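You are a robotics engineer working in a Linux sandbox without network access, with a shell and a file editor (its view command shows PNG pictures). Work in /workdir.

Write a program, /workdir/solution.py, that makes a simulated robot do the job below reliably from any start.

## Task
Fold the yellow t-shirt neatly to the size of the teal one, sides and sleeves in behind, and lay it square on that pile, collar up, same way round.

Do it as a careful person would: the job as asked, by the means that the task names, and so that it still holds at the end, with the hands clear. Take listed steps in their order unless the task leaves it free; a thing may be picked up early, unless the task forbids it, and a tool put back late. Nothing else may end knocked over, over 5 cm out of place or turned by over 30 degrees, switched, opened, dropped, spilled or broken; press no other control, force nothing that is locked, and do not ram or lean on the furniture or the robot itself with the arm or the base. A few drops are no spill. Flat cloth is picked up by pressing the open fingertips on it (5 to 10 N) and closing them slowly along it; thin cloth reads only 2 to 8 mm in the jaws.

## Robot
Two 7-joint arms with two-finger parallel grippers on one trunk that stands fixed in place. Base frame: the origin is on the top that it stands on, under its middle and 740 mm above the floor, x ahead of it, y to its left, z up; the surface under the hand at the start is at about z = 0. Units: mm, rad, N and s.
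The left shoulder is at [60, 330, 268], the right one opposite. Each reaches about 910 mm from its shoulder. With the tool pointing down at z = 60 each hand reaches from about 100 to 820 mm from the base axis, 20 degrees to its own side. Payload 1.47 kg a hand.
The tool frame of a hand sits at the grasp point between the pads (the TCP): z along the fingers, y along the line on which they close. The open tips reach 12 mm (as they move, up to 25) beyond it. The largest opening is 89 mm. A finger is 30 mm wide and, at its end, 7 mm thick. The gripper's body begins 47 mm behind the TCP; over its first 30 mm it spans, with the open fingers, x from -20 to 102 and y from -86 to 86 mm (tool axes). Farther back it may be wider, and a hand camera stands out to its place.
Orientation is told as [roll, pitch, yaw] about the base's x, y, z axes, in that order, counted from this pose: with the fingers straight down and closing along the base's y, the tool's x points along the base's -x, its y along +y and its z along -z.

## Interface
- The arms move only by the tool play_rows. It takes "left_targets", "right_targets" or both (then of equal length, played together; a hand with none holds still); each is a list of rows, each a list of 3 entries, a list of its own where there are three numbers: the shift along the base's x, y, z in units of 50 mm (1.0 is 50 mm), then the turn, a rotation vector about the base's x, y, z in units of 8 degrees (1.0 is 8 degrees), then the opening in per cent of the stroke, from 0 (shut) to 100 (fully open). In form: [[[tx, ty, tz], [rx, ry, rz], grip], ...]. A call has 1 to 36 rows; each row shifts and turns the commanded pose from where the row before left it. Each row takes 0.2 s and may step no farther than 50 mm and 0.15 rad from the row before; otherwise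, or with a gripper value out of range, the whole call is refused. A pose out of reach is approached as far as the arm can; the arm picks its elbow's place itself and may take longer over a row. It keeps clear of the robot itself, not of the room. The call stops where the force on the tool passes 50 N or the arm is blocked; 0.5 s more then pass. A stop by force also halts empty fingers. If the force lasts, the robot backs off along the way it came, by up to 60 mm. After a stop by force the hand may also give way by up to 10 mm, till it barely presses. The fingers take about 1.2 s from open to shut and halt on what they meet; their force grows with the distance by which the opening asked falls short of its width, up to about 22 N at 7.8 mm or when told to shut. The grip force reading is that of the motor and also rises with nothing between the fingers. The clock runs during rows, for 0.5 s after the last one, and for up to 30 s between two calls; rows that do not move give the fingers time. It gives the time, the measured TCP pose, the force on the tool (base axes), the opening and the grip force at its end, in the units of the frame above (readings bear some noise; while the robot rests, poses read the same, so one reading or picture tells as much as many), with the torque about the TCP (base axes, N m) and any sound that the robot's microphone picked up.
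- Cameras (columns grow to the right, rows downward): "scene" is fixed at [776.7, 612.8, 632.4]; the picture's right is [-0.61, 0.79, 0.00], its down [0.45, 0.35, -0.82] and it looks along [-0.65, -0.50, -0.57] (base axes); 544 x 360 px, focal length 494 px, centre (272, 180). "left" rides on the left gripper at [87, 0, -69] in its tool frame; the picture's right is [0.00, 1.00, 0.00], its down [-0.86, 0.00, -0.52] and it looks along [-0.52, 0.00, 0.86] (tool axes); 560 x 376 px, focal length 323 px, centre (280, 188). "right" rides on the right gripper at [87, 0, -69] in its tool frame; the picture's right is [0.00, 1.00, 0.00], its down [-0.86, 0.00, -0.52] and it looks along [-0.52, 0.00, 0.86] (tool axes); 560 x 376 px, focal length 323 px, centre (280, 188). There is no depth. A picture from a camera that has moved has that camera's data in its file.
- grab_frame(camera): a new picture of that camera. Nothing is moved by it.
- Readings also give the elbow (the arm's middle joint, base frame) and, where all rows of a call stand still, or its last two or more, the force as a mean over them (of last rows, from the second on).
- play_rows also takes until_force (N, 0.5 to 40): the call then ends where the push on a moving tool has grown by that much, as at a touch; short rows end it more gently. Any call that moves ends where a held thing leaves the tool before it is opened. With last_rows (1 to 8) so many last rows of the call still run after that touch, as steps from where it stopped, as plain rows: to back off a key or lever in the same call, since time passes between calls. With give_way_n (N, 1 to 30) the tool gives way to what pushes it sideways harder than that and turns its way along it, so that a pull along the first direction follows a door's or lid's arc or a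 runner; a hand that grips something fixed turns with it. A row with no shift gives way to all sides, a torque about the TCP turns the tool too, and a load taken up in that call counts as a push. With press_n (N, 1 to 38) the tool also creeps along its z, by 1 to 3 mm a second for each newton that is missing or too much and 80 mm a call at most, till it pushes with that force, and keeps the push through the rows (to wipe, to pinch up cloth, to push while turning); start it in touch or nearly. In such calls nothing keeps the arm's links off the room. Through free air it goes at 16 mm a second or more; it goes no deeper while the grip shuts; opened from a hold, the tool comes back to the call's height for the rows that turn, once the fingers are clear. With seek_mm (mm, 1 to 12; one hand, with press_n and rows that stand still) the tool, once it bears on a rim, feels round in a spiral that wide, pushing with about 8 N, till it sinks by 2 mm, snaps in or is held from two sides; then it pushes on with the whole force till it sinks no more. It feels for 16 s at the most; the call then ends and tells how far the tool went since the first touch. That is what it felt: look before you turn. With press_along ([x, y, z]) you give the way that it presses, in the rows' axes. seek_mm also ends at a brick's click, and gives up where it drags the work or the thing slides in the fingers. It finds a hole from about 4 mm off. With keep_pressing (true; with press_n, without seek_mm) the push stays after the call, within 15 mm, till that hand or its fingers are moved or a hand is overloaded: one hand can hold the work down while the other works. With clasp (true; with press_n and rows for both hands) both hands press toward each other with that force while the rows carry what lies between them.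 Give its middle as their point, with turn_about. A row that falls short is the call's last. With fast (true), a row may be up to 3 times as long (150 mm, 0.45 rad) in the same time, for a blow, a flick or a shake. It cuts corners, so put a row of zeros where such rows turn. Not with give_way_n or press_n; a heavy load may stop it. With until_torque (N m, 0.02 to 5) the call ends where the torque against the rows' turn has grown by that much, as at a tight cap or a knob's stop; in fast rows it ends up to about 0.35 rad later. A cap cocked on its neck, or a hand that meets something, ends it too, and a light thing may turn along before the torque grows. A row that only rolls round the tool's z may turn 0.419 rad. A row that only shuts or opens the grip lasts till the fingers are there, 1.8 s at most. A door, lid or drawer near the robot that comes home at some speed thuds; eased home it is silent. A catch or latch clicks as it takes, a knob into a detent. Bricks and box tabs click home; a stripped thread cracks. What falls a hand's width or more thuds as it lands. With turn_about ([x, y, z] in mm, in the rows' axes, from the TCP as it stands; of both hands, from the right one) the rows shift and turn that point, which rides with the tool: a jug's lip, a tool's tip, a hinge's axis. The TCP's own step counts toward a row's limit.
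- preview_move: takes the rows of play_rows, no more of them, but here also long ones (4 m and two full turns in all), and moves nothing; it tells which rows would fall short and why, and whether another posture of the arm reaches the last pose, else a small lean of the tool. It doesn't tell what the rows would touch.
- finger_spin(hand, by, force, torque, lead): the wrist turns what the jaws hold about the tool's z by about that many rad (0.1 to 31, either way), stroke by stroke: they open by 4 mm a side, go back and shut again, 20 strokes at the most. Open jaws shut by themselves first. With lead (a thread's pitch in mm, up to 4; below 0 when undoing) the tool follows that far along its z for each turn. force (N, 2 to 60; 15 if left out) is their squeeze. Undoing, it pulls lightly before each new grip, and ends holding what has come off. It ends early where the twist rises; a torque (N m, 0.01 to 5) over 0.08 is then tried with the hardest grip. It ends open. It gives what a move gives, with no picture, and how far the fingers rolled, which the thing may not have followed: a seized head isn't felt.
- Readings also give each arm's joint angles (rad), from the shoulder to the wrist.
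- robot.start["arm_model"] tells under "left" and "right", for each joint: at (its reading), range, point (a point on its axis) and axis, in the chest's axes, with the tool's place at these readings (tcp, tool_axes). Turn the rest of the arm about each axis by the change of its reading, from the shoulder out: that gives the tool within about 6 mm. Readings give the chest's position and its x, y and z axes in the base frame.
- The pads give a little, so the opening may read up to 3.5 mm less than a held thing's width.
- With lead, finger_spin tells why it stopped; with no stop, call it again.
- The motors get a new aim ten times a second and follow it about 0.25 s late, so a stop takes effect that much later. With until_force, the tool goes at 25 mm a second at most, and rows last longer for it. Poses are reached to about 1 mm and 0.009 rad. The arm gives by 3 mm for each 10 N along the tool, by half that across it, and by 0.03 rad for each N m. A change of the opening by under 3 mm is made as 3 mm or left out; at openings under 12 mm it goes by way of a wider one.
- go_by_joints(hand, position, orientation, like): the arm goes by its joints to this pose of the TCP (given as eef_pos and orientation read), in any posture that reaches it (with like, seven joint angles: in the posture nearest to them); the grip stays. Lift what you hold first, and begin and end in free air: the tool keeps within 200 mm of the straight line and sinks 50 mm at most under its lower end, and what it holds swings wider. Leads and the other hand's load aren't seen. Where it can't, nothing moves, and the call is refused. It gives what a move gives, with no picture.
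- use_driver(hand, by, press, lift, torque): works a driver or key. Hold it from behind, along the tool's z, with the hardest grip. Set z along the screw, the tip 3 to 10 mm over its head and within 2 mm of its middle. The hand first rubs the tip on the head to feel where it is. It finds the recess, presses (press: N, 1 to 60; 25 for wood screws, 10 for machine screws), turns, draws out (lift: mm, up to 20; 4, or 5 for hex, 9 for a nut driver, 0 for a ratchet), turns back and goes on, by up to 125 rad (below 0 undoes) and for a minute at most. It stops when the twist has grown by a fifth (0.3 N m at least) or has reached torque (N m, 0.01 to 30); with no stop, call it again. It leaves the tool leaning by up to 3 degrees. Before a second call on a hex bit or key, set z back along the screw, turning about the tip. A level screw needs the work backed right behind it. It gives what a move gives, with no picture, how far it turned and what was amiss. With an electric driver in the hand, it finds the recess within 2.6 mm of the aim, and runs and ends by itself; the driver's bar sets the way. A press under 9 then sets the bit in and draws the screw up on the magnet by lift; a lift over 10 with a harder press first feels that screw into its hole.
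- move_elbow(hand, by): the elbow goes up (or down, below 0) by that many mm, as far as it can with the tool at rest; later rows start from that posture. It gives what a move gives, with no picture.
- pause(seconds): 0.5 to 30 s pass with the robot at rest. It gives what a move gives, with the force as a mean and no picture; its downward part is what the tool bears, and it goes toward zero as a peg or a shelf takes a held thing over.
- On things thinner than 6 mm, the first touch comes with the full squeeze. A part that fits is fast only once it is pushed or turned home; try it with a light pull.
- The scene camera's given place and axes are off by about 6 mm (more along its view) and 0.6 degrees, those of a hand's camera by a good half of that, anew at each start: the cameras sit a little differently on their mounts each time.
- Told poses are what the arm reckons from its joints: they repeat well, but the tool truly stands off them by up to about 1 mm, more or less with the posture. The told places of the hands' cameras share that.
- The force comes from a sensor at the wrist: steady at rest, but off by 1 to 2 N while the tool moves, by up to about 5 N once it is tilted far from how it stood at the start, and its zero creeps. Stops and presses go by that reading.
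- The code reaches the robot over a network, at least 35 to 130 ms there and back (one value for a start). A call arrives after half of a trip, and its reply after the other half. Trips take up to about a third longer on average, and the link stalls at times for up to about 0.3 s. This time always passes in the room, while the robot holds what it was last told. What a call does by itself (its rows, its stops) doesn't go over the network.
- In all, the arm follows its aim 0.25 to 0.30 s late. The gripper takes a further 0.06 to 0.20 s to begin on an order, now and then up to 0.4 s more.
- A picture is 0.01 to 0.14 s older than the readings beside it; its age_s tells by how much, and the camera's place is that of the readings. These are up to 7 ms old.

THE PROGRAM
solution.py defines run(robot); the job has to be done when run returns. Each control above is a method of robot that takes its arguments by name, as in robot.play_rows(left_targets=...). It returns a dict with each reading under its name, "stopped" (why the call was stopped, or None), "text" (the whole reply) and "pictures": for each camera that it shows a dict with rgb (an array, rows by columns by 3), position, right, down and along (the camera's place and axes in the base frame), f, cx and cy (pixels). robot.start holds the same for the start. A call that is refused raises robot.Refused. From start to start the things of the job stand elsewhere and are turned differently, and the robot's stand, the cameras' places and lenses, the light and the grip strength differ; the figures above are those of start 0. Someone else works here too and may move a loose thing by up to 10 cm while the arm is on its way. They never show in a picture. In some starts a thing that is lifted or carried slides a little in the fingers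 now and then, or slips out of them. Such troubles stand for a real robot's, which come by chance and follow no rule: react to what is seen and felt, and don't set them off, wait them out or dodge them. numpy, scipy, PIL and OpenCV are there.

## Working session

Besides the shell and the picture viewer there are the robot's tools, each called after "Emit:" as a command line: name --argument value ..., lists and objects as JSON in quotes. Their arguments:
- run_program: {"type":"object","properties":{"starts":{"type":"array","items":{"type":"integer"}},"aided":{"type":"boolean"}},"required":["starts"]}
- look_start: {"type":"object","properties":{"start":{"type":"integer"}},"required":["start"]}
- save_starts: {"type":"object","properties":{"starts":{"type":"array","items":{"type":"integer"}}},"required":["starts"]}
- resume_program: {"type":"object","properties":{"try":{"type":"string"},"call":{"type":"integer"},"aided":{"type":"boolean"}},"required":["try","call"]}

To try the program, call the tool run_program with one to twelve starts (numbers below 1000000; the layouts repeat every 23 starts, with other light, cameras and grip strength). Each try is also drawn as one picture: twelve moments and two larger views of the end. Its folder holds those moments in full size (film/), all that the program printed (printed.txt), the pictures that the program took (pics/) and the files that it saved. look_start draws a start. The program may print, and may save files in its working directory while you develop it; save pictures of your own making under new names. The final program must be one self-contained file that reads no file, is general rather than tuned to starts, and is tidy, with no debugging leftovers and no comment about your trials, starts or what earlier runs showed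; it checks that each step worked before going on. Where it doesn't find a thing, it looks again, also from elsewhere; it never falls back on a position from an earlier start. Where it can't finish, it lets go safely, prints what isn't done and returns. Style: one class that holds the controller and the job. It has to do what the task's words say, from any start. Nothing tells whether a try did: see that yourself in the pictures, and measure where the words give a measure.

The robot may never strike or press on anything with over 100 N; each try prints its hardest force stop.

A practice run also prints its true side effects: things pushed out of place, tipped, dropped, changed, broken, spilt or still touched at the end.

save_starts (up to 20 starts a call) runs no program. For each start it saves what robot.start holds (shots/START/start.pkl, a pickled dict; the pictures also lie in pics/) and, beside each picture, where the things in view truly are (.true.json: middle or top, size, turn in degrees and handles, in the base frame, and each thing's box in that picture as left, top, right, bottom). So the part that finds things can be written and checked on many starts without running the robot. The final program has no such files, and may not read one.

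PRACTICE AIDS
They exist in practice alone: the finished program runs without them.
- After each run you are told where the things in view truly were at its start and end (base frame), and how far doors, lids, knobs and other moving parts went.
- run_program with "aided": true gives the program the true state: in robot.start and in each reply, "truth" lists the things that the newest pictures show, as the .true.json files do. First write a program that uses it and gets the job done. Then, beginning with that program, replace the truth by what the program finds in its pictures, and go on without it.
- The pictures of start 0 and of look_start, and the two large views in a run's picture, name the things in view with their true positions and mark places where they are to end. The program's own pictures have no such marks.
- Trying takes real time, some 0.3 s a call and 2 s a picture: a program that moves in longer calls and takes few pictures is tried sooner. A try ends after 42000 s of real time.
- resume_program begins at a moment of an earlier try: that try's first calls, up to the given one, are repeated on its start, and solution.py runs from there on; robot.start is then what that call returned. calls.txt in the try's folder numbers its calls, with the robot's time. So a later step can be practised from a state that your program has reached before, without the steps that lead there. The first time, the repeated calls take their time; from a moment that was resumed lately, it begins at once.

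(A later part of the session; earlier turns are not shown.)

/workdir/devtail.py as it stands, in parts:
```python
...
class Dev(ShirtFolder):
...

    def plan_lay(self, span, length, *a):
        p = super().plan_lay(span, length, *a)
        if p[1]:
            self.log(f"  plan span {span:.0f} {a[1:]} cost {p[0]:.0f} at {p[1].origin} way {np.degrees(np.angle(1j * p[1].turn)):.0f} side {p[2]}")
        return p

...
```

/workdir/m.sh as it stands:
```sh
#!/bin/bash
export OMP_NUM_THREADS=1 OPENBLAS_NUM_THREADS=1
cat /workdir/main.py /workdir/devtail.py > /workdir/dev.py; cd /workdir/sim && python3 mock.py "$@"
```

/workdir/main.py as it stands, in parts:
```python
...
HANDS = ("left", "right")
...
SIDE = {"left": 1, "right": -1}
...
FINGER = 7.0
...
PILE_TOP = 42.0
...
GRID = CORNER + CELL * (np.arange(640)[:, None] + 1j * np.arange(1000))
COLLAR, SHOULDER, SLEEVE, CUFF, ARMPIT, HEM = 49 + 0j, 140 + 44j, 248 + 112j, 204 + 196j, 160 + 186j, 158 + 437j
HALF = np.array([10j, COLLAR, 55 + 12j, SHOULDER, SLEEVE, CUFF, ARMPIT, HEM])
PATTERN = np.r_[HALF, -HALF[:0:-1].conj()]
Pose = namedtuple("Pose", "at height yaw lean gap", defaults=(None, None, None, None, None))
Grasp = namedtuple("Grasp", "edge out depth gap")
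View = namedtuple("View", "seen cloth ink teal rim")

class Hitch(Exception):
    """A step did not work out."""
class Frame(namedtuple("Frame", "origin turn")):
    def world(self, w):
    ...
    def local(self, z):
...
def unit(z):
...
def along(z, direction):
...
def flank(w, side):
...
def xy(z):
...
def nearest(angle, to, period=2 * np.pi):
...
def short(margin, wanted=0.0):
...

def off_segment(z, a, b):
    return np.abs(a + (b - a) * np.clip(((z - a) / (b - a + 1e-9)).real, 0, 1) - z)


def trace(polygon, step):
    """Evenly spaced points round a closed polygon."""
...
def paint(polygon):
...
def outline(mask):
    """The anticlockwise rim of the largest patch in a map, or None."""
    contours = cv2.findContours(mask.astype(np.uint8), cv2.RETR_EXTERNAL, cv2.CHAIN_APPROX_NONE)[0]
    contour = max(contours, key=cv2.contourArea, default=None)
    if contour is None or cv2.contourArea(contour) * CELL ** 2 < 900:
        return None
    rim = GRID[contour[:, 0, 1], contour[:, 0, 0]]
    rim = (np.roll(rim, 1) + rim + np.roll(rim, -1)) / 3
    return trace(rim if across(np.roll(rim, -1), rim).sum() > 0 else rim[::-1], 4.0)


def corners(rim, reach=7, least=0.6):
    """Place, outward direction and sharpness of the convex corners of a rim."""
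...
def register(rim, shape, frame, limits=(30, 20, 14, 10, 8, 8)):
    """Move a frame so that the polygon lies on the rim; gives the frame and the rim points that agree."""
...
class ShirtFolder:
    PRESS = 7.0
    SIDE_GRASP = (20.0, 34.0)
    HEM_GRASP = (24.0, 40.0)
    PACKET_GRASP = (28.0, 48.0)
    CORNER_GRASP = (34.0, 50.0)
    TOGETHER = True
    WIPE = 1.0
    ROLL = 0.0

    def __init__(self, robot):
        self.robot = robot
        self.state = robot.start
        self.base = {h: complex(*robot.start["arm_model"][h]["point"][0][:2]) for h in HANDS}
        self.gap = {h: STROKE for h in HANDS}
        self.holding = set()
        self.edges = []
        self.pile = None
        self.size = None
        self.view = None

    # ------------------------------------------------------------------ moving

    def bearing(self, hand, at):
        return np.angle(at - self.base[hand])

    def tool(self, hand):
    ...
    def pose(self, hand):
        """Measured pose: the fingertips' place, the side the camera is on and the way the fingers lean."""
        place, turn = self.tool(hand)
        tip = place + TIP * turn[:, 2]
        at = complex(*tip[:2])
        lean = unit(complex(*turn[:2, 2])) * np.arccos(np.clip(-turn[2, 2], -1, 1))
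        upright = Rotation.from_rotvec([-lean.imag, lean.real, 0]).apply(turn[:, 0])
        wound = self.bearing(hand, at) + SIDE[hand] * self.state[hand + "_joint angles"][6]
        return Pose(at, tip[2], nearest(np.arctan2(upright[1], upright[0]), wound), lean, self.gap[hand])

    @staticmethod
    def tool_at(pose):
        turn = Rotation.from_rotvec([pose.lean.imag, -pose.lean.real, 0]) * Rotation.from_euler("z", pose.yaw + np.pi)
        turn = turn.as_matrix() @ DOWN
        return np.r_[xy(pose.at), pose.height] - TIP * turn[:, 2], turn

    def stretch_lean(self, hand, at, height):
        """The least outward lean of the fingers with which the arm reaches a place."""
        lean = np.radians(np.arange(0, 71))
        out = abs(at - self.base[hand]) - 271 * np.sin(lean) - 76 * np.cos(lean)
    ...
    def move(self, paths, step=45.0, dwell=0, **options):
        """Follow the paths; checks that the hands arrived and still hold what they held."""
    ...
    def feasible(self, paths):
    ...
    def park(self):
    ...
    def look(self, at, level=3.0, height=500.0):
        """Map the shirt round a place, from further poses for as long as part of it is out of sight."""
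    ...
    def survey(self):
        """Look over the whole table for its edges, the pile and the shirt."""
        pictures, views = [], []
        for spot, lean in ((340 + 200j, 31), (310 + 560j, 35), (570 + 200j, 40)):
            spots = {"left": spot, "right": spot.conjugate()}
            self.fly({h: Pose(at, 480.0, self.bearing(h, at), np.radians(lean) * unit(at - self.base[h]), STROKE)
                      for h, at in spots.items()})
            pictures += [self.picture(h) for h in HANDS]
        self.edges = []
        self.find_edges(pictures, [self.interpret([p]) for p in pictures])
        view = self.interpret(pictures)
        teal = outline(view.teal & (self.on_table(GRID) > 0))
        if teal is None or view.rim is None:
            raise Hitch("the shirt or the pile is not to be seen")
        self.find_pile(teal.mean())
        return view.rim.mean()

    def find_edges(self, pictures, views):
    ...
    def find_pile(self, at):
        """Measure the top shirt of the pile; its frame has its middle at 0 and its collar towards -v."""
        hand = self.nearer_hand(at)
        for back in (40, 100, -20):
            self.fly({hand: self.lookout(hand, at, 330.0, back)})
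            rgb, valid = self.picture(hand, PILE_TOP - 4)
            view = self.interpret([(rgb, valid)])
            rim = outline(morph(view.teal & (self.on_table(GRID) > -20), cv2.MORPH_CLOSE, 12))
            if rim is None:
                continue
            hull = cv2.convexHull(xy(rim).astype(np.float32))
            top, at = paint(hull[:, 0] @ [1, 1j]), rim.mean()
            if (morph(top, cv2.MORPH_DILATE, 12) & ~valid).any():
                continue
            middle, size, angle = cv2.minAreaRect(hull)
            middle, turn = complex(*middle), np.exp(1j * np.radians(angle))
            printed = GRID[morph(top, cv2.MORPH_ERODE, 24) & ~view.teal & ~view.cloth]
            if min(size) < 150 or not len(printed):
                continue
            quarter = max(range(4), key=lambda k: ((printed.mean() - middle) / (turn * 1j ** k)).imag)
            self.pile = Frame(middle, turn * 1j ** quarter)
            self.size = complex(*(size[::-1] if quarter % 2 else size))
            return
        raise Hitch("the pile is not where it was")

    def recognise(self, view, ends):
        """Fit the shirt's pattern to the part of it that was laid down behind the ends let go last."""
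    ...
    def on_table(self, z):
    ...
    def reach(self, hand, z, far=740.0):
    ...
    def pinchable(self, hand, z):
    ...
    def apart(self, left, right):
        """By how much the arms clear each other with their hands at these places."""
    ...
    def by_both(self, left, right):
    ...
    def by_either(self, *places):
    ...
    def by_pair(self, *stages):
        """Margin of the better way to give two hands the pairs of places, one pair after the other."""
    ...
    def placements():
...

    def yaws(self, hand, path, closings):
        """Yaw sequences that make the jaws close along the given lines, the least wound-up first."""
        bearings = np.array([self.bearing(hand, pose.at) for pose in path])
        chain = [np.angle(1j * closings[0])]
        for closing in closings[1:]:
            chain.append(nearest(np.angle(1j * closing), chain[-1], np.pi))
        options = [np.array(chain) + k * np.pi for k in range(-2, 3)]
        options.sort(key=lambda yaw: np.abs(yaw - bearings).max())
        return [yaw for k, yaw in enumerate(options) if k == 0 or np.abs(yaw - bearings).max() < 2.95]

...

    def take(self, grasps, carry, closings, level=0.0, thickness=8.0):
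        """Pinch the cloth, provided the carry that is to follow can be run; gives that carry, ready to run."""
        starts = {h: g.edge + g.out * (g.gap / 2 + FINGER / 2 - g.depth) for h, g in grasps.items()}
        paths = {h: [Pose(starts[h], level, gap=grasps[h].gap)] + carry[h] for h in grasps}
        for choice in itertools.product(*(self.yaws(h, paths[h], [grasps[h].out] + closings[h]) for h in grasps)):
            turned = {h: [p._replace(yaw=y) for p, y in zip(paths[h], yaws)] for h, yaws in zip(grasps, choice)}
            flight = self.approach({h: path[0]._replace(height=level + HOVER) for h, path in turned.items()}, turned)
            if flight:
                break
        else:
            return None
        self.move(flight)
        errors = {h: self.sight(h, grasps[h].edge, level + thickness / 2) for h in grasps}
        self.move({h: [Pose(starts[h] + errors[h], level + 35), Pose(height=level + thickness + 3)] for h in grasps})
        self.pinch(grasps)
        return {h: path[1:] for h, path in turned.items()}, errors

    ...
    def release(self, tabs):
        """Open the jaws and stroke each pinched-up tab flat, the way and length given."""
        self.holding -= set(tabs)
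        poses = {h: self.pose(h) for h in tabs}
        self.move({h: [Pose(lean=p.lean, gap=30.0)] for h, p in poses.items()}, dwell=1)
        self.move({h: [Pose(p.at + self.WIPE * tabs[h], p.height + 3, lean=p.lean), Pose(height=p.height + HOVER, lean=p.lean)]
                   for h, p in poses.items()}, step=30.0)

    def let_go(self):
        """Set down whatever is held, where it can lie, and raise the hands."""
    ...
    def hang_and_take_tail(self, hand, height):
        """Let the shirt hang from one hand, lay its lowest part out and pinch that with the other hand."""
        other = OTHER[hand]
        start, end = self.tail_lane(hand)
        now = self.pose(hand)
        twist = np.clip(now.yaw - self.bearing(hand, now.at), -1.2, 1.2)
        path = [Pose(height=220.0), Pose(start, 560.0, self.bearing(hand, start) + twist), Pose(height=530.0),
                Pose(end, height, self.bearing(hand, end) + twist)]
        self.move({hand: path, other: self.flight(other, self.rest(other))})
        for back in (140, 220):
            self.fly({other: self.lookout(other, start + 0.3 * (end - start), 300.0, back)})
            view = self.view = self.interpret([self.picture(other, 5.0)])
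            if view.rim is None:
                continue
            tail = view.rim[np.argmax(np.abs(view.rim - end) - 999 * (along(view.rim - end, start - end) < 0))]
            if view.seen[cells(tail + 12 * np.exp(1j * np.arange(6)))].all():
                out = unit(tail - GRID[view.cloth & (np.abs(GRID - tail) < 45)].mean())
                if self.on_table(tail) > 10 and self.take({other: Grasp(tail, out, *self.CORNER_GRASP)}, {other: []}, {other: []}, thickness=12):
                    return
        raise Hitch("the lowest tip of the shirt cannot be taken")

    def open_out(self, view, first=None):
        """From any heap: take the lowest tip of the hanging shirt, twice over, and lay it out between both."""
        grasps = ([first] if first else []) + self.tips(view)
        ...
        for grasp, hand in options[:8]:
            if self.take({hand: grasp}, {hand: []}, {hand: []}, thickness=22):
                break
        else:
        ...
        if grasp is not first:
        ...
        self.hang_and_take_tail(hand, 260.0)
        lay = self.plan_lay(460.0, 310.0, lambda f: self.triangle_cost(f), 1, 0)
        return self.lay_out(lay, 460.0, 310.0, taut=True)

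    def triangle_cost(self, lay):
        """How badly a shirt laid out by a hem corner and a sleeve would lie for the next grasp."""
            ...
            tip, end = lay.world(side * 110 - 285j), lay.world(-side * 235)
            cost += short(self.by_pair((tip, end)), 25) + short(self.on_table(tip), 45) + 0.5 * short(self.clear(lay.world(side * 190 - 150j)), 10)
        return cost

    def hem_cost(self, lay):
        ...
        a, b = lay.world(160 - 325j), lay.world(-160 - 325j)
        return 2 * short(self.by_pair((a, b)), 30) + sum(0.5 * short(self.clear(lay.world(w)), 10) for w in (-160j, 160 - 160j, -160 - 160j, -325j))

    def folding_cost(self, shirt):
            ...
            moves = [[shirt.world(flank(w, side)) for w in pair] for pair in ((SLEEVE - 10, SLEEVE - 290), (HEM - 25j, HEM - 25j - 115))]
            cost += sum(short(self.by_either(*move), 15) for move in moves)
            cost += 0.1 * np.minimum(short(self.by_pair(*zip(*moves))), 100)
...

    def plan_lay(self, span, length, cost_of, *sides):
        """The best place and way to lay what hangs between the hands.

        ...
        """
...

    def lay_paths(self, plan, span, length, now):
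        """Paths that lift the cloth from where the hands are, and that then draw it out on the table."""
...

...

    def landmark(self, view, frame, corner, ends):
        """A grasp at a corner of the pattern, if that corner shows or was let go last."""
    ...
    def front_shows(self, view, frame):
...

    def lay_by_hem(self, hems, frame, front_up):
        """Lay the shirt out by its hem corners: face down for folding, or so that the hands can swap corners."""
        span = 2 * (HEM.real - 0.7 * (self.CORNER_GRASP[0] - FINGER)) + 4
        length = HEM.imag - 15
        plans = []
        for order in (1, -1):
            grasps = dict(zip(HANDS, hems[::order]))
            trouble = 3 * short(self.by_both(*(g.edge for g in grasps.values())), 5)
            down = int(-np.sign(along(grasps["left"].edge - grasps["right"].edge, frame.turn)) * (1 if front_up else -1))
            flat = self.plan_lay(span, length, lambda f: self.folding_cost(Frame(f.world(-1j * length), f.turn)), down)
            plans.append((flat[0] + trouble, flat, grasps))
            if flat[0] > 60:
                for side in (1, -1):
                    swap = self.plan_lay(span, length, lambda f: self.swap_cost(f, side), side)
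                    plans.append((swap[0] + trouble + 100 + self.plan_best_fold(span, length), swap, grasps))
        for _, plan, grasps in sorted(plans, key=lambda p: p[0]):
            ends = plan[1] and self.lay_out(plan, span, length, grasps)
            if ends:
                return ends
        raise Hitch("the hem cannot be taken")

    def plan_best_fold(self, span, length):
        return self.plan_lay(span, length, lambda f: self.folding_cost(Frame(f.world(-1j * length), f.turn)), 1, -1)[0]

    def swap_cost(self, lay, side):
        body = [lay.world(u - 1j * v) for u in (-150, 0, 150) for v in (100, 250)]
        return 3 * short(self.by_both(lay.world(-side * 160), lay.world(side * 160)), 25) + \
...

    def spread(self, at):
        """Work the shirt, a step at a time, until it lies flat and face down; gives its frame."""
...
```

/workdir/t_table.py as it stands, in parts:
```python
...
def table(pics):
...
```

View /tmp/s.png

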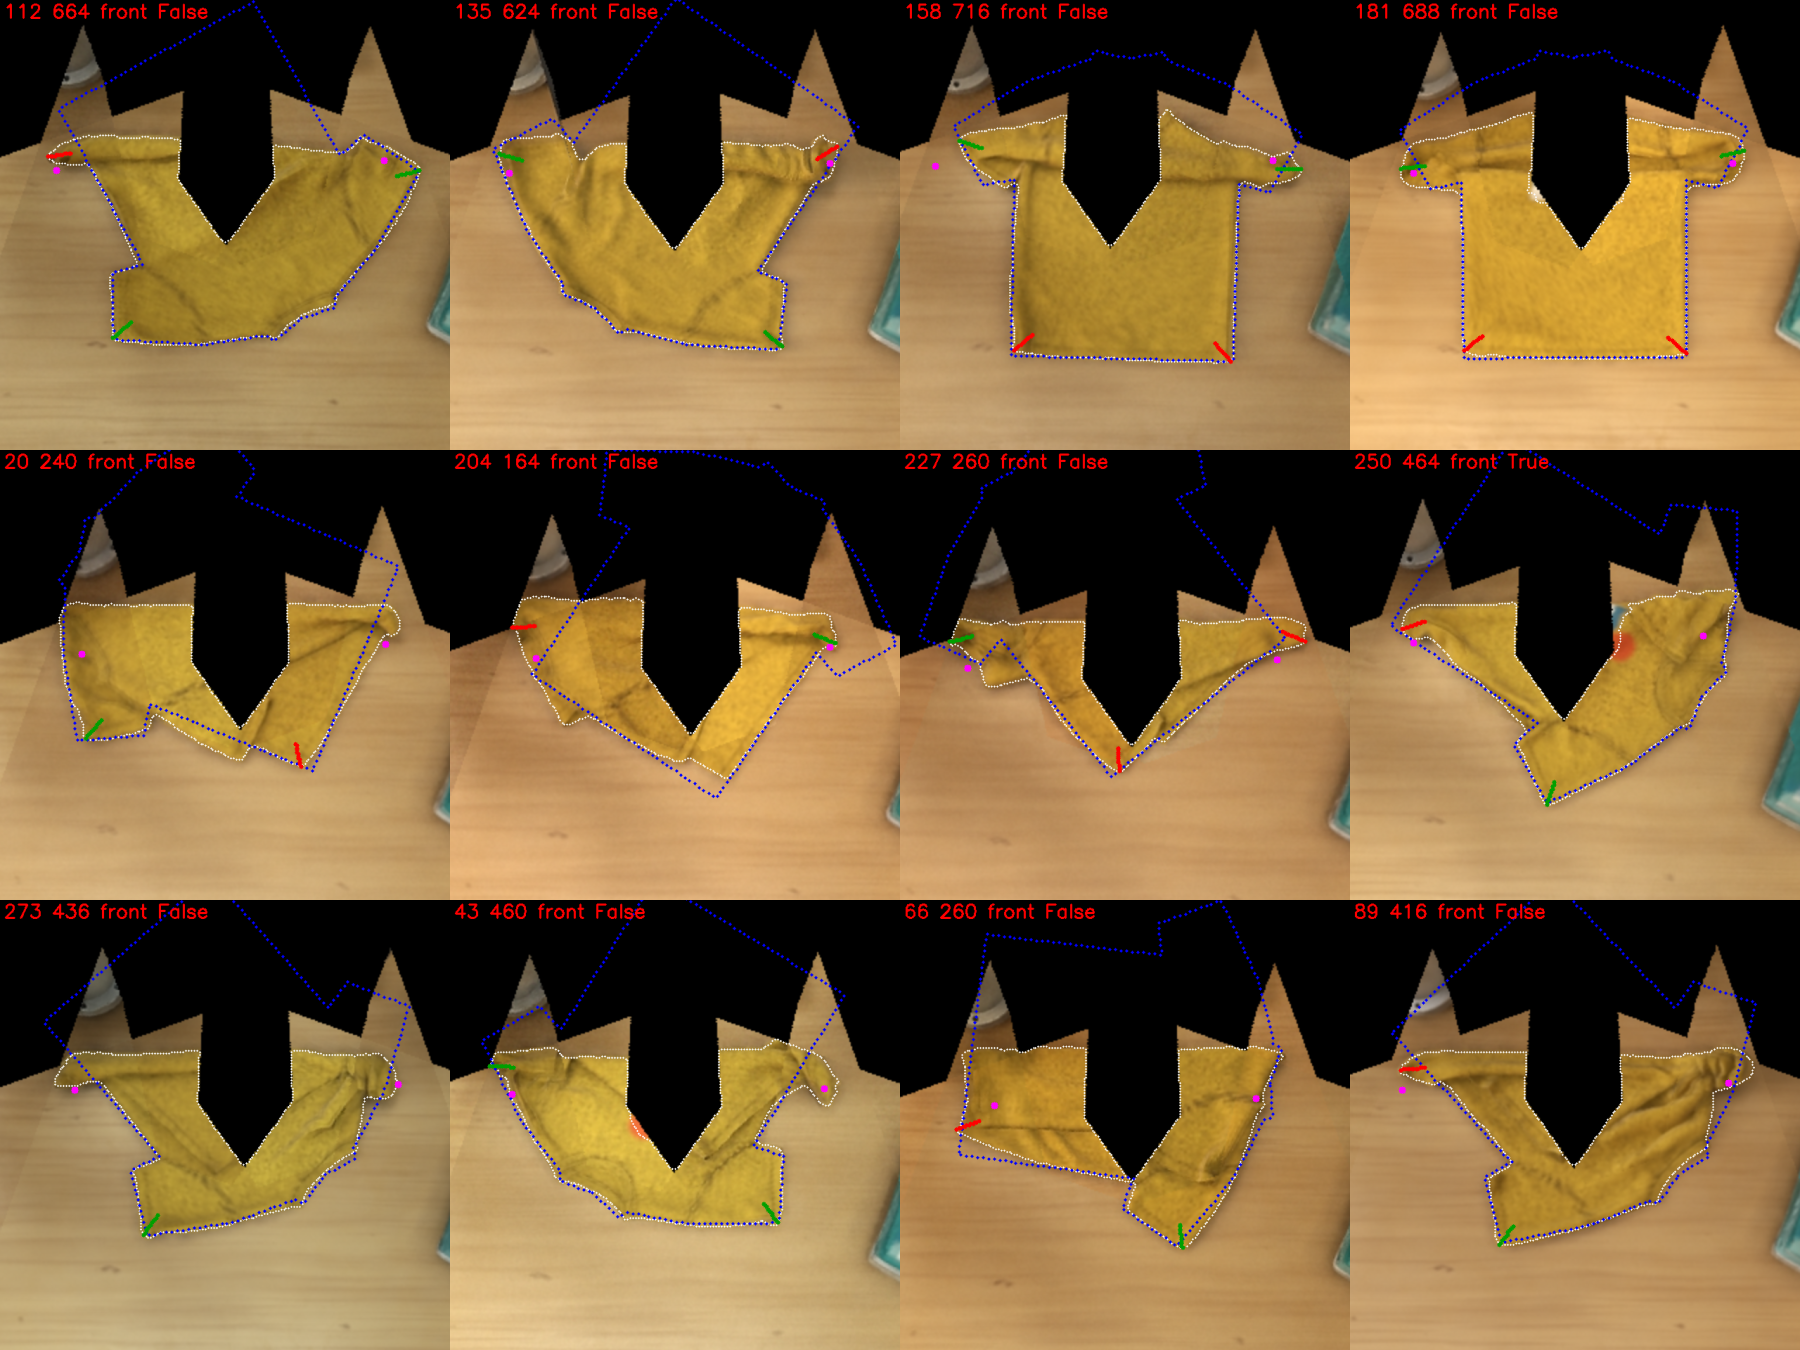

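```bash
cd /workdir && cp main.py main_v0.py && python3 - <<'E'
s=open('main.py').read()
def sub(a,b,n=1):
    global s
    assert s.count(a)>=1,a
    s=s.replace(a,b)
def block(a,b,new):
    global s
    i=s.index(a); j=s.index(b,i); s=s[:i]+new+s[j:]

block("    def yaws(","    @staticmethod\n    def jaw",'''    def yaws(self, hand, path, closings, slack):
        """Yaws along a path that close the jaws along the given lines, or within slack of them, the best first."""
        bearings = np.array([self.bearing(hand, pose.at) for pose in path])
        chain = [np.angle(1j * closings[0])]
        for closing in closings[1:]:
            chain.append(nearest(np.angle(1j * closing), chain[-1], np.pi))
        twists = sorted((np.array(chain) + k * np.pi - bearings for k in range(-2, 3)), key=lambda t: np.abs(t).max())
        return [bearings + np.r_[t[0], np.clip(t[1:], -limit, limit)] for t in twists for limit in [2.5 if slack else 3.0]
                if abs(t[0]) < 3.0 and np.abs(t).max() < 3.0 + slack]

''')
sub("def take(self, grasps, carry, closings, level=0.0, thickness=8.0):","def take(self, grasps, carry, closings, level=0.0, thickness=8.0, slack=0.0):")
sub("[grasps[h].out] + closings[h]) for h in grasps)","[grasps[h].out] + closings[h], slack) for h in grasps)")

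block("    def plan_lay(","    def lay_paths(",'''    def plan_lay(self, span, length, cost_of, sides=(1, -1), held=1j):
        """The best few ways to lay down what hangs between the hands, which now stand apart along `held`.

        A lay's frame has the held ends at -span/2 and span/2 and the cloth at negative v; the left
        hand is at side * span/2.
        """
        plans, everywhere = [], self.placements()
        for side in sides:
            left, right = (everywhere.world(s * span / 2) for s in (side, -side))
            keep = np.nonzero(self.by_both(left, right) > -45)[0]
            lay, left, right = Frame(everywhere.origin[keep], everywhere.turn[keep]), left[keep], right[keep]
            run_up = -1j * lay.turn * (length + 20)
            cost = 3 * pinch_cost(self.by_both(left, right)) + cost_of(lay) + 0.02 * np.abs(lay.world(-0.5j * length) - 400)
            cost += 2 * (short(self.reach("left", left + run_up, 810)) + short(self.reach("right", right + run_up, 810)))
            cost += 2 * short(self.apart(left + run_up, right + run_up), 20) + 4 * np.abs(np.angle(side * lay.turn / held))
            for _ in range(3):
                k = cost.argmin()
                plans.append(Lay(cost[k], Frame(lay.origin[k], lay.turn[k]), side, span, length))
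                cost[np.abs(lay.origin - lay.origin[k]) + 150 * np.abs(lay.turn - lay.turn[k]) < 70] = np.inf
        return sorted(plans, key=lambda plan: plan.cost)

''')
block("    def lay_paths(","    def landmark(",'''    def lay_paths(self, plan, now, spare):
        """Paths that lift the cloth from where the hands are, with some slack in it, and draw it out on the table."""
        _, lay, side, span, length = plan
        way, line = 1j * lay.turn, side * lay.turn
        for run_up in np.arange(length + 90, length - 40, -10):
            start = lay.origin - way * run_up
            if min(self.reach(h, start + SIDE[h] * line * span / 2, 790) for h in HANDS) > 10:
                break
        middle, held = (now["left"] + now["right"]) / 2, now["left"] - now["right"]
        turn, paths = np.angle(line) - np.angle(held), {}
        for hand in HANDS:
            half = SIDE[hand] * line * (span - spare) / 2
            paths[hand] = [Pose(middle + (start - middle) * share + SIDE[hand] * unit(held) * np.exp(1j * turn * share)
                                * (abs(held) + (span - spare - abs(held)) * share) / 2, (length + 50) * rise)
                           for share, rise in ((0, 0.3), (0.35, 0.75), (0.7, 1), (1, 1))]
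            touch = start + half + way * 10
            paths[hand] += [Pose(touch, length - 20), Pose(touch + way * (length - 90), 70.0),
                            Pose(lay.origin + half - way * 25, 22.0), Pose(lay.origin + half, 7.0)]
        return paths

    def lay_out(self, plan, grasps=None, spare=0.0):
        """Lift the shirt by two places, which are pinched first if given, and lay it down; False if the arms cannot."""
        paths = self.lay_paths(plan, {h: self.jaw(grasps[h]) if grasps else self.pose(h).at for h in HANDS}, spare)
        way, line = 1j * plan.frame.turn, plan.side * plan.frame.turn
        closings = {h: [1j * (a.at - b.at) for a, b in zip(*paths.values())] for h in HANDS}
        if grasps:
            for hand in HANDS:
                closings[hand][-2:] = [way + SIDE[hand] * line] * 2
            paths = self.take(grasps, paths, closings, slack=1.5)[0]
        else:
            for hand in HANDS:
                now = self.pose(hand)
                paths[hand][0] = now._replace(height=max(now.height, 150), lean=None)
                yaws = self.yaws(hand, paths[hand], [1j * np.exp(1j * now.yaw)] + closings[hand][1:], 9.0)
                paths[hand] = [p._replace(yaw=y) for p, y in zip(paths[hand], min(yaws, key=lambda y: abs(y[0] - now.yaw)))]
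            paths = self.feasible(paths) and paths
        if not paths:
            return False
        if spare:
            self.move({h: path[:4] for h, path in paths.items()})
            self.move({h: [Pose(path[3].at + SIDE[h] * line * 55)] for h, path in paths.items()}, until_force=2.5)
            gain = (abs(self.pose("left").at - self.pose("right").at) - (plan.span - spare) - 8) / 2
            paths = {h: [p._replace(at=p.at + SIDE[h] * line * gain) for p in path[4:]] for h, path in paths.items()}
        self.move(paths)
        self.ends, self.spot = [self.pose(h).at for h in HANDS], plan.frame.world(-0.5j * plan.length)
        self.release({h: way * 30 for h in HANDS})
        return True

''')
sub("""        else:
            return None
        self.move(flight)""","""        else:
            return None, None
        self.move(flight)""")
sub("""{other: []}, {other: []}, thickness=12):""","""{other: []}, {other: []}, thickness=12)[0]:""")
sub("""{hand: []}, {hand: []}, thickness=22):""","""{hand: []}, {hand: []}, thickness=22)[0]:""")
sub("""        lay = self.plan_lay(460.0, 310.0, lambda f: self.triangle_cost(f), 1, 0)
        return self.lay_out(lay, 460.0, 310.0, taut=True)
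""","""        plans = self.plan_lay(460.0, 310.0, self.triangle_cost, held=self.pose("left").at - self.pose("right").at)
        if not any(self.lay_out(plan, spare=60.0) for plan in plans):
            raise Hitch("there is no room to lay the shirt out")
""")
sub("""cost += short(self.by_pair((tip, end)), 25) +""","""cost += pinch_cost(self.by_pair((tip, end))) +""")
sub("""return 2 * short(self.by_pair((a, b)), 30) +""","""return 2 * pinch_cost(self.by_pair((a, b)) - 10) +""")
sub("""cost += sum(short(self.by_either(*move), 15) for move in moves)""","""cost += sum(pinch_cost(self.by_either(*move)) for move in moves)""")
sub("""def off_segment(""",'''def pinch_cost(margin):
    return short(margin, 12) + 0.1 * short(margin, 70)


def off_segment(''')
sub('''View = namedtuple(''','''Lay = namedtuple("Lay", "cost frame side span length")
View = namedtuple(''')
block("    def lay_by_hem(","    def swap_cost(",'''    def lay_by_hem(self, hems, frame, front_up):
        """Lay the shirt out by its hem corners: face down for folding, or so that the hands can swap corners."""
        span = 2 * (HEM.real - 0.7 * (self.CORNER_GRASP[0] - FINGER)) + 4
        length = HEM.imag - 15
        options, folding_cost = [], lambda lay: self.folding_cost(Frame(lay.world(-1j * length), lay.turn))
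        best = self.plan_lay(span, length, folding_cost)[0].cost
        for grasps in (dict(zip(HANDS, hems[::order])) for order in (1, -1)):
            held = grasps["left"].edge - grasps["right"].edge
            trouble = short(self.by_both(*(g.edge for g in grasps.values())), 5)
            if trouble < 80:
                down = int(-np.sign(along(held, frame.turn)) * (1 if front_up else -1))
                plans = self.plan_lay(span, length, folding_cost, [down], held)
                options += [(plan.cost + trouble, plan, grasps) for plan in plans]
                if plans[0].cost > best + 40:
                    for side in (1, -1):
                        plans = self.plan_lay(span, length, lambda lay: self.swap_cost(lay, side), [side], held)
                        options += [(plan.cost + trouble + best + 40, plan, grasps) for plan in plans]
        return any(self.lay_out(plan, grasps) for _, plan, grasps in sorted(options, key=lambda o: o[0])[:5])

    def lay_by_sleeves(self, sleeves):
        grasps = max((dict(zip(HANDS, sleeves[::order])) for order in (1, -1)),
                     key=lambda g: self.by_both(g["left"].edge, g["right"].edge))
        plans = self.plan_lay(450.0, 330.0, self.hem_cost, held=grasps["left"].edge - grasps["right"].edge)
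        return any(self.lay_out(plan, grasps, 50.0) for plan in plans[:4])

''')
i=s.index("    def spread(self, at)")
s=s[:i]+'''    def spread(self):
        """Take the shirt one step nearer to lying flat and face down, or find that it does."""
        view, ends, self.ends = self.view, self.ends, None
        score, frame, agree = self.recognise(view, ends)
        known = score > 400
        hems, sleeves = ([known and self.landmark(view, frame, flank(w, s), ends) for s in (1, -1)] for w in (HEM, SLEEVE))
        front_up = known and self.front_shows(view, frame)
        flat = known and agree.mean() > 0.55 and abs(view.cloth.sum() / paint(frame.world(PATTERN)).sum() - 1) < 0.12
        self.note("spread", score=score, hems=[bool(g) for g in hems], sleeves=[bool(g) for g in sleeves], front=front_up, flat=flat, frame=frame, ends=ends)
        if flat and not front_up and all(sleeves):
            self.frame, self.folds = register(view.rim, PATTERN, frame)[0], []
        elif not (all(hems) and self.lay_by_hem(hems, frame, front_up) or all(sleeves) and self.lay_by_sleeves(sleeves)):
            self.open_out(view, next((g for g in sleeves + hems if g), None))

    # ------------------------------------------------------------------ folding

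    def flip(self, moves, level, thickness):
        """Carry each grasp over in an arc so that its edge lands on a goal; False if the arms cannot."""
        for hands in sorted(itertools.permutations(HANDS, len(moves)),
                            key=lambda hs: -min(self.pinchable(h, z) for h, (g, goal) in zip(hs, moves) for z in (g.edge, goal))):
            grasps, paths, tabs = {}, {}, {}
            for hand, (grasp, goal) in zip(hands, moves):
                start = self.jaw(grasp)
                way = unit(goal - start)
                end = goal - way * (grasp.depth - FINGER)
                roll = way * self.ROLL
                paths[hand] = [Pose(start + (end - start) * share, level + self.ARC * abs(end - start) * rise, lean=roll * share if self.ROLL else None)
                               for share, rise in ((0.04, 0.3), (0.22, 0.8), (0.5, 1), (0.78, 0.75), (0.96, 0.25), (1, 0))]
                grasps[hand], tabs[hand] = grasp, way * (grasp.depth + 12) * self.WIPE
            if len(moves) == 2 and min(self.apart(a.at, b.at) for a, b in zip(paths["left"], paths["right"])) < -25:
                continue
            paths, errors = self.take(grasps, paths, {h: [grasps[h].out] * 6 for h in hands}, thickness=thickness)
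            if paths:
                self.move({h: [p._replace(at=p.at + errors[h]) for p in path] for h, path in paths.items()}, step=30.0)
                self.release(tabs)
                return True
        return False

    def outermost(self, side, low, high):
        """The point of the rim furthest out to one side between two levels of the shirt."""
        w = self.frame.local(self.view.rim)
        w = w[(w.imag > low) & (w.imag < high)]
        if not len(w):
            raise Hitch("the shirt has lost its shape")
        return w[np.argmax(side * w.real)]

    def fold_side(self, side):
        frame, line = self.frame, self.size.real / 2 + self.ALLOW
        moves = []
        for low, high, crease, extra in ((40, 200, line, 8), (HEM.imag - 34, HEM.imag - 26, line, 0)):
            w = self.outermost(side, low, high)
            moves.append((Grasp(frame.world(w), side * frame.turn, self.SIDE_GRASP[0] + extra, self.SIDE_GRASP[1] + extra),
                          frame.world(2 * side * crease - w.conjugate())))
        if self.TOGETHER and self.flip(moves, 13.0, 6.0):
            return
        if not self.flip(moves[:1], 13.0, 6.0):
            raise Hitch("the sleeve cannot be reached")
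        self.look(frame.world(220j))
        self.note("sleeve", frame=frame)
        w = self.outermost(side, HEM.imag - 40, HEM.imag - 30)
        if not self.flip([(moves[1][0]._replace(edge=frame.world(w)), moves[1][1])], 11.0, 6.0):
            raise Hitch("the side cannot be reached")

    def fold_half(self):
        frame, moves = self.frame, []
        w = frame.local(self.view.rim)
        for side in (1, -1):
            u = self.outermost(side, HEM.imag - 45, HEM.imag - 25).real - 18 * side
            v = w[(np.abs(w.real - u) < 12)].imag.max()
            moves.append((Grasp(frame.world(u + 1j * v), 1j * frame.turn, *self.HEM_GRASP), frame.world(u + 1j * (2 * self.size.imag + 14 - v))))
        if self.TWO_HALF and self.flip(moves, 20.0, 10.0):
            return
        middle = (moves[0][0]._replace(edge=(moves[0][0].edge + moves[1][0].edge) / 2), (moves[0][1] + moves[1][1]) / 2)
        if not self.flip([middle], 20.0, 10.0):
            raise Hitch("the hem cannot be reached")

    def stack(self):
        """Take the folded shirt by its fold and lay it, turned over, on the pile."""
        frame = self.frame
        w = frame.local(self.view.rim)
        sides = [self.outermost(side, 120, 200).real for side in (1, -1)]
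        middle = np.mean(sides)
        length = w[np.abs(w.real - middle) < 20].imag.max()
        way = 1j * self.pile.turn
        end = self.pile.origin + way * (length / 2 - self.PACKET_GRASP[0] + FINGER + 4)
        start, top = end - way * (length + self.DRAG), length + 30 + PILE_TOP
        choices = [{h: 0.0} for h in sorted(HANDS, key=lambda h: -min(self.reach(h, z, 850) for z in (frame.world(middle + 1j * length), start, end)))]
        if self.TWO_STACK:
            choices = [dict(zip(HANDS, k * np.array([1, -1]) * ((sides[0] - sides[1]) / 2 - 22))) for k in (1, -1)] + choices
        for offsets, long_way in itertools.product(choices, (0, 1)):
            grasps, paths, closings = {}, {}, {}
            out = 1j * frame.turn
            swing = np.angle(-way / out)
            swing -= long_way * np.sign(swing) * 2 * np.pi
            for hand, u in offsets.items():
                grasps[hand] = Grasp(frame.world(middle + u + 1j * w[np.abs(w.real - middle - u) < 15].imag.max()), out, *self.PACKET_GRASP)
                jaw = self.jaw(grasps[hand]) - u * frame.turn
                pivot = self.base[hand] if len(offsets) == 1 else -300.0
                arc = [pivot + np.interp(s, (0, 1), np.abs([jaw - out * 110 - pivot, start - pivot])) * np.exp(1j * np.interp(s, (0, 1), np.angle([jaw - out * 110 - pivot, start - pivot]))) for s in (0.25, 0.5, 0.75, 1)]
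                path = [Pose(jaw - out * 15, 60.0), Pose(jaw - out * 110, top - 60)] + [Pose(z, top) for z in arc]
                path += [Pose(start + way * 10, top - 50), Pose(end - way * (45 + self.DRAG), PILE_TOP + 60), Pose(end - way * 12, PILE_TOP + self.DROP + 10), Pose(end, PILE_TOP + self.DROP)]
                turns = np.exp(1j * swing * np.array([0, 0, 0.25, 0.5, 0.75, 1, 1, 1, 1, 1]))
                paths[hand] = [p._replace(at=p.at + u * frame.turn * t) for p, t in zip(path, turns)]
                closings[hand] = list(out * turns)
            if len(offsets) == 2 and min(self.apart(a.at, b.at) for a, b in zip(paths["left"], paths["right"])) < -25:
                continue
            paths = self.take(grasps, paths, closings, thickness=22)[0]
            if paths:
                self.move({h: path[:6] for h, path in paths.items()}, dwell=3)
                self.move({h: path[6:] for h, path in paths.items()}, step=30.0)
                self.release({h: 0 for h in paths})
                self.spot = self.pile.origin
                return
        raise Hitch("the pile cannot be reached")

    # ------------------------------------------------------------------ the job

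    def shape(self, folds):
        """Outline of the shirt after the given folds: 1 and -1 for its sides, 0 for its lower half."""
        edge = self.size.real / 2
        folded = np.r_[HALF[:3], edge + 27j, edge + 1j * (self.size.imag if 0 in folds else HEM.imag)]
        right, left = (folded if side in folds else HALF for side in (1, -1))
        return np.r_[right, -left[:0:-1].conj()]

    def match(self, folds):
        """Fit the outline due after the given folds to the shirt; gives the frame and the worst misfit."""
        shape, rim = self.shape(folds), self.view.rim
        shift = GRID[self.view.cloth].mean() - GRID[paint(self.frame.world(shape))].mean()
        fits = []
        for twist in np.exp(1j * np.array([0, -0.3, 0.3])):
            middle = self.frame.world(shape.mean()) + shift
            frame = register(rim, shape, Frame(middle - self.frame.turn * twist * shape.mean(), self.frame.turn * twist), (40, 30, 20, 16, 14, 14))[0]
            due = frame.world(trace(shape, 4.0))
            due = due[self.on_table(due) > 8]
            fits.append((max(cKDTree(xy(a)).query(xy(b))[0].max() for a, b in ((due, rim[self.on_table(rim) > 14]), (rim, due))), frame))
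        return min(fits, key=lambda fit: fit[0])

    def note(self, what, **facts):
        pass

    def step(self):
        """Look at the shirt and do the next thing that it needs; True once the job is done."""
        if self.pile is None or self.spot is None:
            self.survey()
        elif self.spot != self.pile.origin:
            self.find_pile(self.pile.origin)
        on_pile = self.spot == self.pile.origin
        view = self.look(self.spot, PILE_TOP + 10, 380.0) if on_pile else self.look(self.spot)
        if view.rim is None:
            self.spot = None
            raise Hitch("the shirt is not where it was")
        if on_pile:
            w = self.pile.local(view.rim)
            self.note("pile", low=xy(w).min(0) + xy(self.size) / 2, high=xy(w).max(0) - xy(self.size) / 2, frame=self.pile)
            return True
        self.spot = GRID[view.cloth].mean()
        if self.folds:
            fits = [(*self.match(folds), folds) for folds in (self.folds, self.folds[:-1])]
            misfit, self.frame, self.folds = min(fits, key=lambda fit: fit[0])
            self.note("fold", folds=self.folds, misfit=misfit, frame=self.frame, box=np.ptp(xy(self.frame.local(view.rim)), axis=0))
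            if misfit > self.MISFIT:
                self.folds = None
        if not self.folds:
            self.folds = None
            self.spread()
        if self.folds is None:
            return False
        if 0 in self.folds:
            self.stack()
        elif len(self.folds) == 2:
            self.folds.append(0)
            self.fold_half()
        else:
            self.folds.append(-self.folds[0] if self.folds else 1)
            self.fold_side(self.folds[-1])
        return False

    def run(self):
        for _ in range(self.STEPS):
            try:
                if self.step():
                    self.park()
                    print("The yellow shirt lies folded on the pile.")
                    return
            except Hitch as hitch:
                print(f"Trying again: {hitch}.")
                self.note("hitch " + str(hitch))
                self.let_go()
        print("Not done: the yellow shirt does not lie folded on the pile.")


def run(robot):
    ShirtFolder(robot).run()
'''
sub("""    ROLL = 0.0
""","""    ROLL = 0.0
    ARC = 0.33
    ALLOW = 3.0
    TWO_HALF = True
    TWO_STACK = False
    DRAG = 5.0
    DROP = 22.0
    MISFIT = 45.0
    STEPS = 20
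""")
sub("""        self.view = None

""","""        self.view = None
        self.spot = None
        self.ends = None
        self.frame = None
        self.folds = None

""")
sub("""        self.find_pile(teal.mean())
        return view.rim.mean()
""","""        self.find_pile(teal.mean())
        self.spot = view.rim.mean()
""")
sub("p.at + self.WIPE * tabs[h]","p.at + tabs[h]")
sub("""        raise Hitch("the pile is not where it was")
""","""        if self.pile is None:
            raise Hitch("the pile cannot be measured")
""")
open('main.py','w').write(s)
E
sed -i 's/        if p\[1\]:/        if p:/; s/cost {p\[0\]:.0f} at {p\[1\].origin} way {np.degrees(np.angle(1j \* p\[1\].turn)):.0f} side {p\[2\]}/cost {p[0].cost:.0f} at {p[0].frame.origin} way {np.degrees(np.angle(1j * p[0].frame.turn)):.0f} side {p[0].side}/; s/def plan_lay(self, span, length, \*a):/def plan_lay(self, span, length, *a, **k):/; s/super().plan_lay(span, length, \*a)/super().plan_lay(span, length, *a, **k)/; s/{a\[1:\]}/{a[1:2]}/' devtail.py
time ./m.sh "[18,20,19,2,3,14]" "film=False"
```

```text
20 L20 FAIL t=248 act=109 prev=36 wall=62 {'edges': [-27.0, 37.0, -13.0, 0.0], 'neck': [5, 77], 'top': 91, 'red': 434, 'fill': 0.65} | The yellow shirt lies folded on the pile. | []
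18 L18 FAIL t=252 act=123 prev=35 wall=69 {'edges': [27.0, 72.0, 34.0, 80.0], 'neck': [111, 117], 'top': 68, 'red': 1042, 'fill': 0.62} | The yellow shirt lies folded on the pile. | []
19 L19 FAIL t=322 act=147 prev=48 wall=70 {'edges': [-85.0, 46.0, 36.0, 31.0], 'neck': [12, 56], 'top': 76, 'red': 1766, 'fill': 0.76} | The yellow shirt lies folded on the pile. | ['103 torn out']
3 L3 FAIL t=376 act=299 prev=73 wall=197 {'edges': [44.0, -2.0, -108.0, -220.0], 'neck': [-8, -59], 'top': 292, 'red': 0, 'fill': 0.5} | EXC Hitch('blocked: the arm would meet the other arm') | ['304 torn out', '375 the arm would meet the other arm [495. -69.  79.] [ 465. -145.  284.]']
Still running in the background as job /tmp/bash_jobs.1000/b5372c4d4c91 (pid 3565).
```

```bash
cd /workdir && cat /tmp/bash_jobs.1000/b5372c4d4c91/stdout | tail -3; for s in 2 14; do tail -3 /tmp/mock/start$s/log.txt | cut -c1-200; grep -c . /tmp/mock/start$s/log.txt; done; top -bn1 | head -12
```

```text
18 L18 FAIL t=252 act=123 prev=35 wall=69 {'edges': [27.0, 72.0, 34.0, 80.0], 'neck': [111, 117], 'top': 68, 'red': 1042, 'fill': 0.62} | The yellow shirt lies folded on the pile. | []
19 L19 FAIL t=322 act=147 prev=48 wall=70 {'edges': [-85.0, 46.0, 36.0, 31.0], 'neck': [12, 56], 'top': 76, 'red': 1766, 'fill': 0.76} | The yellow shirt lies folded on the pile. | ['103 torn out']
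3 L3 FAIL t=376 act=299 prev=73 wall=197 {'edges': [44.0, -2.0, -108.0, -220.0], 'neck': [-8, -59], 'top': 292, 'red': 0, 'fill': 0.5} | EXC Hitch('blocked: the arm would meet the other arm') | ['304 torn out', '375 the arm would meet the other arm [495. -69.  79.] [ 465. -145.  284.]']
  pile (310-185j) yaw -68 size (187+227j) edges [(0, np.float64(722.0)), (-90, np.float64(414.0))]
  #429 [501|636.4] step/look/fly n=16 L[366, 485, 522] F[0, 0, 0] w89.0/0 R[259, -567, 324] F[0, 0, 0] w89.0/0
NOTE 19 spread score=-2960.0 hems=[0.0, 0.0] sleeves=[0.0, 0.0] front=0.0 flat=0.0 ends=None at (746+481j) 164
312
  #323 [231|499.6] let_go/park n=16 L[259, 568, 324] F[0, 0, 0] w89.0/0 R[259, -567, 324] F[0, 0, 0] w89.0/0
  #325 [238|501.6] step/find_pile/find_pile/fly n=7 L[402, 605, 352] F[0, 0, 0] w89.0/0 R[259, -568, 324] F[0, 0, 0] w89.0/0
  pile (440+636j) yaw 73 size (188+228j) edges [(0, np.float64(690.0)), (90, np.float64(866.0)), (-90, np.float64(786.0))]
245
top - 02:18:20 up  3:54,  0 users,  load average: 2.07, 1.81, 1.06
Tasks: 86 total, 3 running, 83 sleep, 0 d-sleep, 0 stopped, 0 zombie
%Cpu(s):100.0 us,  0.0 sy,  0.0 ni,  0.0 id,  0.0 wa,  0.0 hi,  0.0 si,  0.0 st 
MiB Mem :   3984.7 total,   3357.4 free,    637.5 used,    221.0 buff/cache     
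MiB Swap:      0.0 total,      0.0 free,      0.0 used.   3347.2 avail Mem 

  PID USER      PR  NI    VIRT    RES    SHR S  %CPU  %MEM     TIME+ COMMAND
 3574 agent     20   0  649880 197272  28788 R 100.0   4.8   9:36.79 python3.13
 3573 agent     20   0  648632 195876  28724 R  96.3   4.8   9:33.56 python3.13
    1 root      10 -10   65680  13632   9976 S   0.0   0.3   0:45.96 process_a+
    2 root      20   0       0      0      0 S   0.0   0.0   0:00.00 kthreadd
    3 root      20   0       0      0      0 S   0.0   0.0   0:00.00 pool_work+
```

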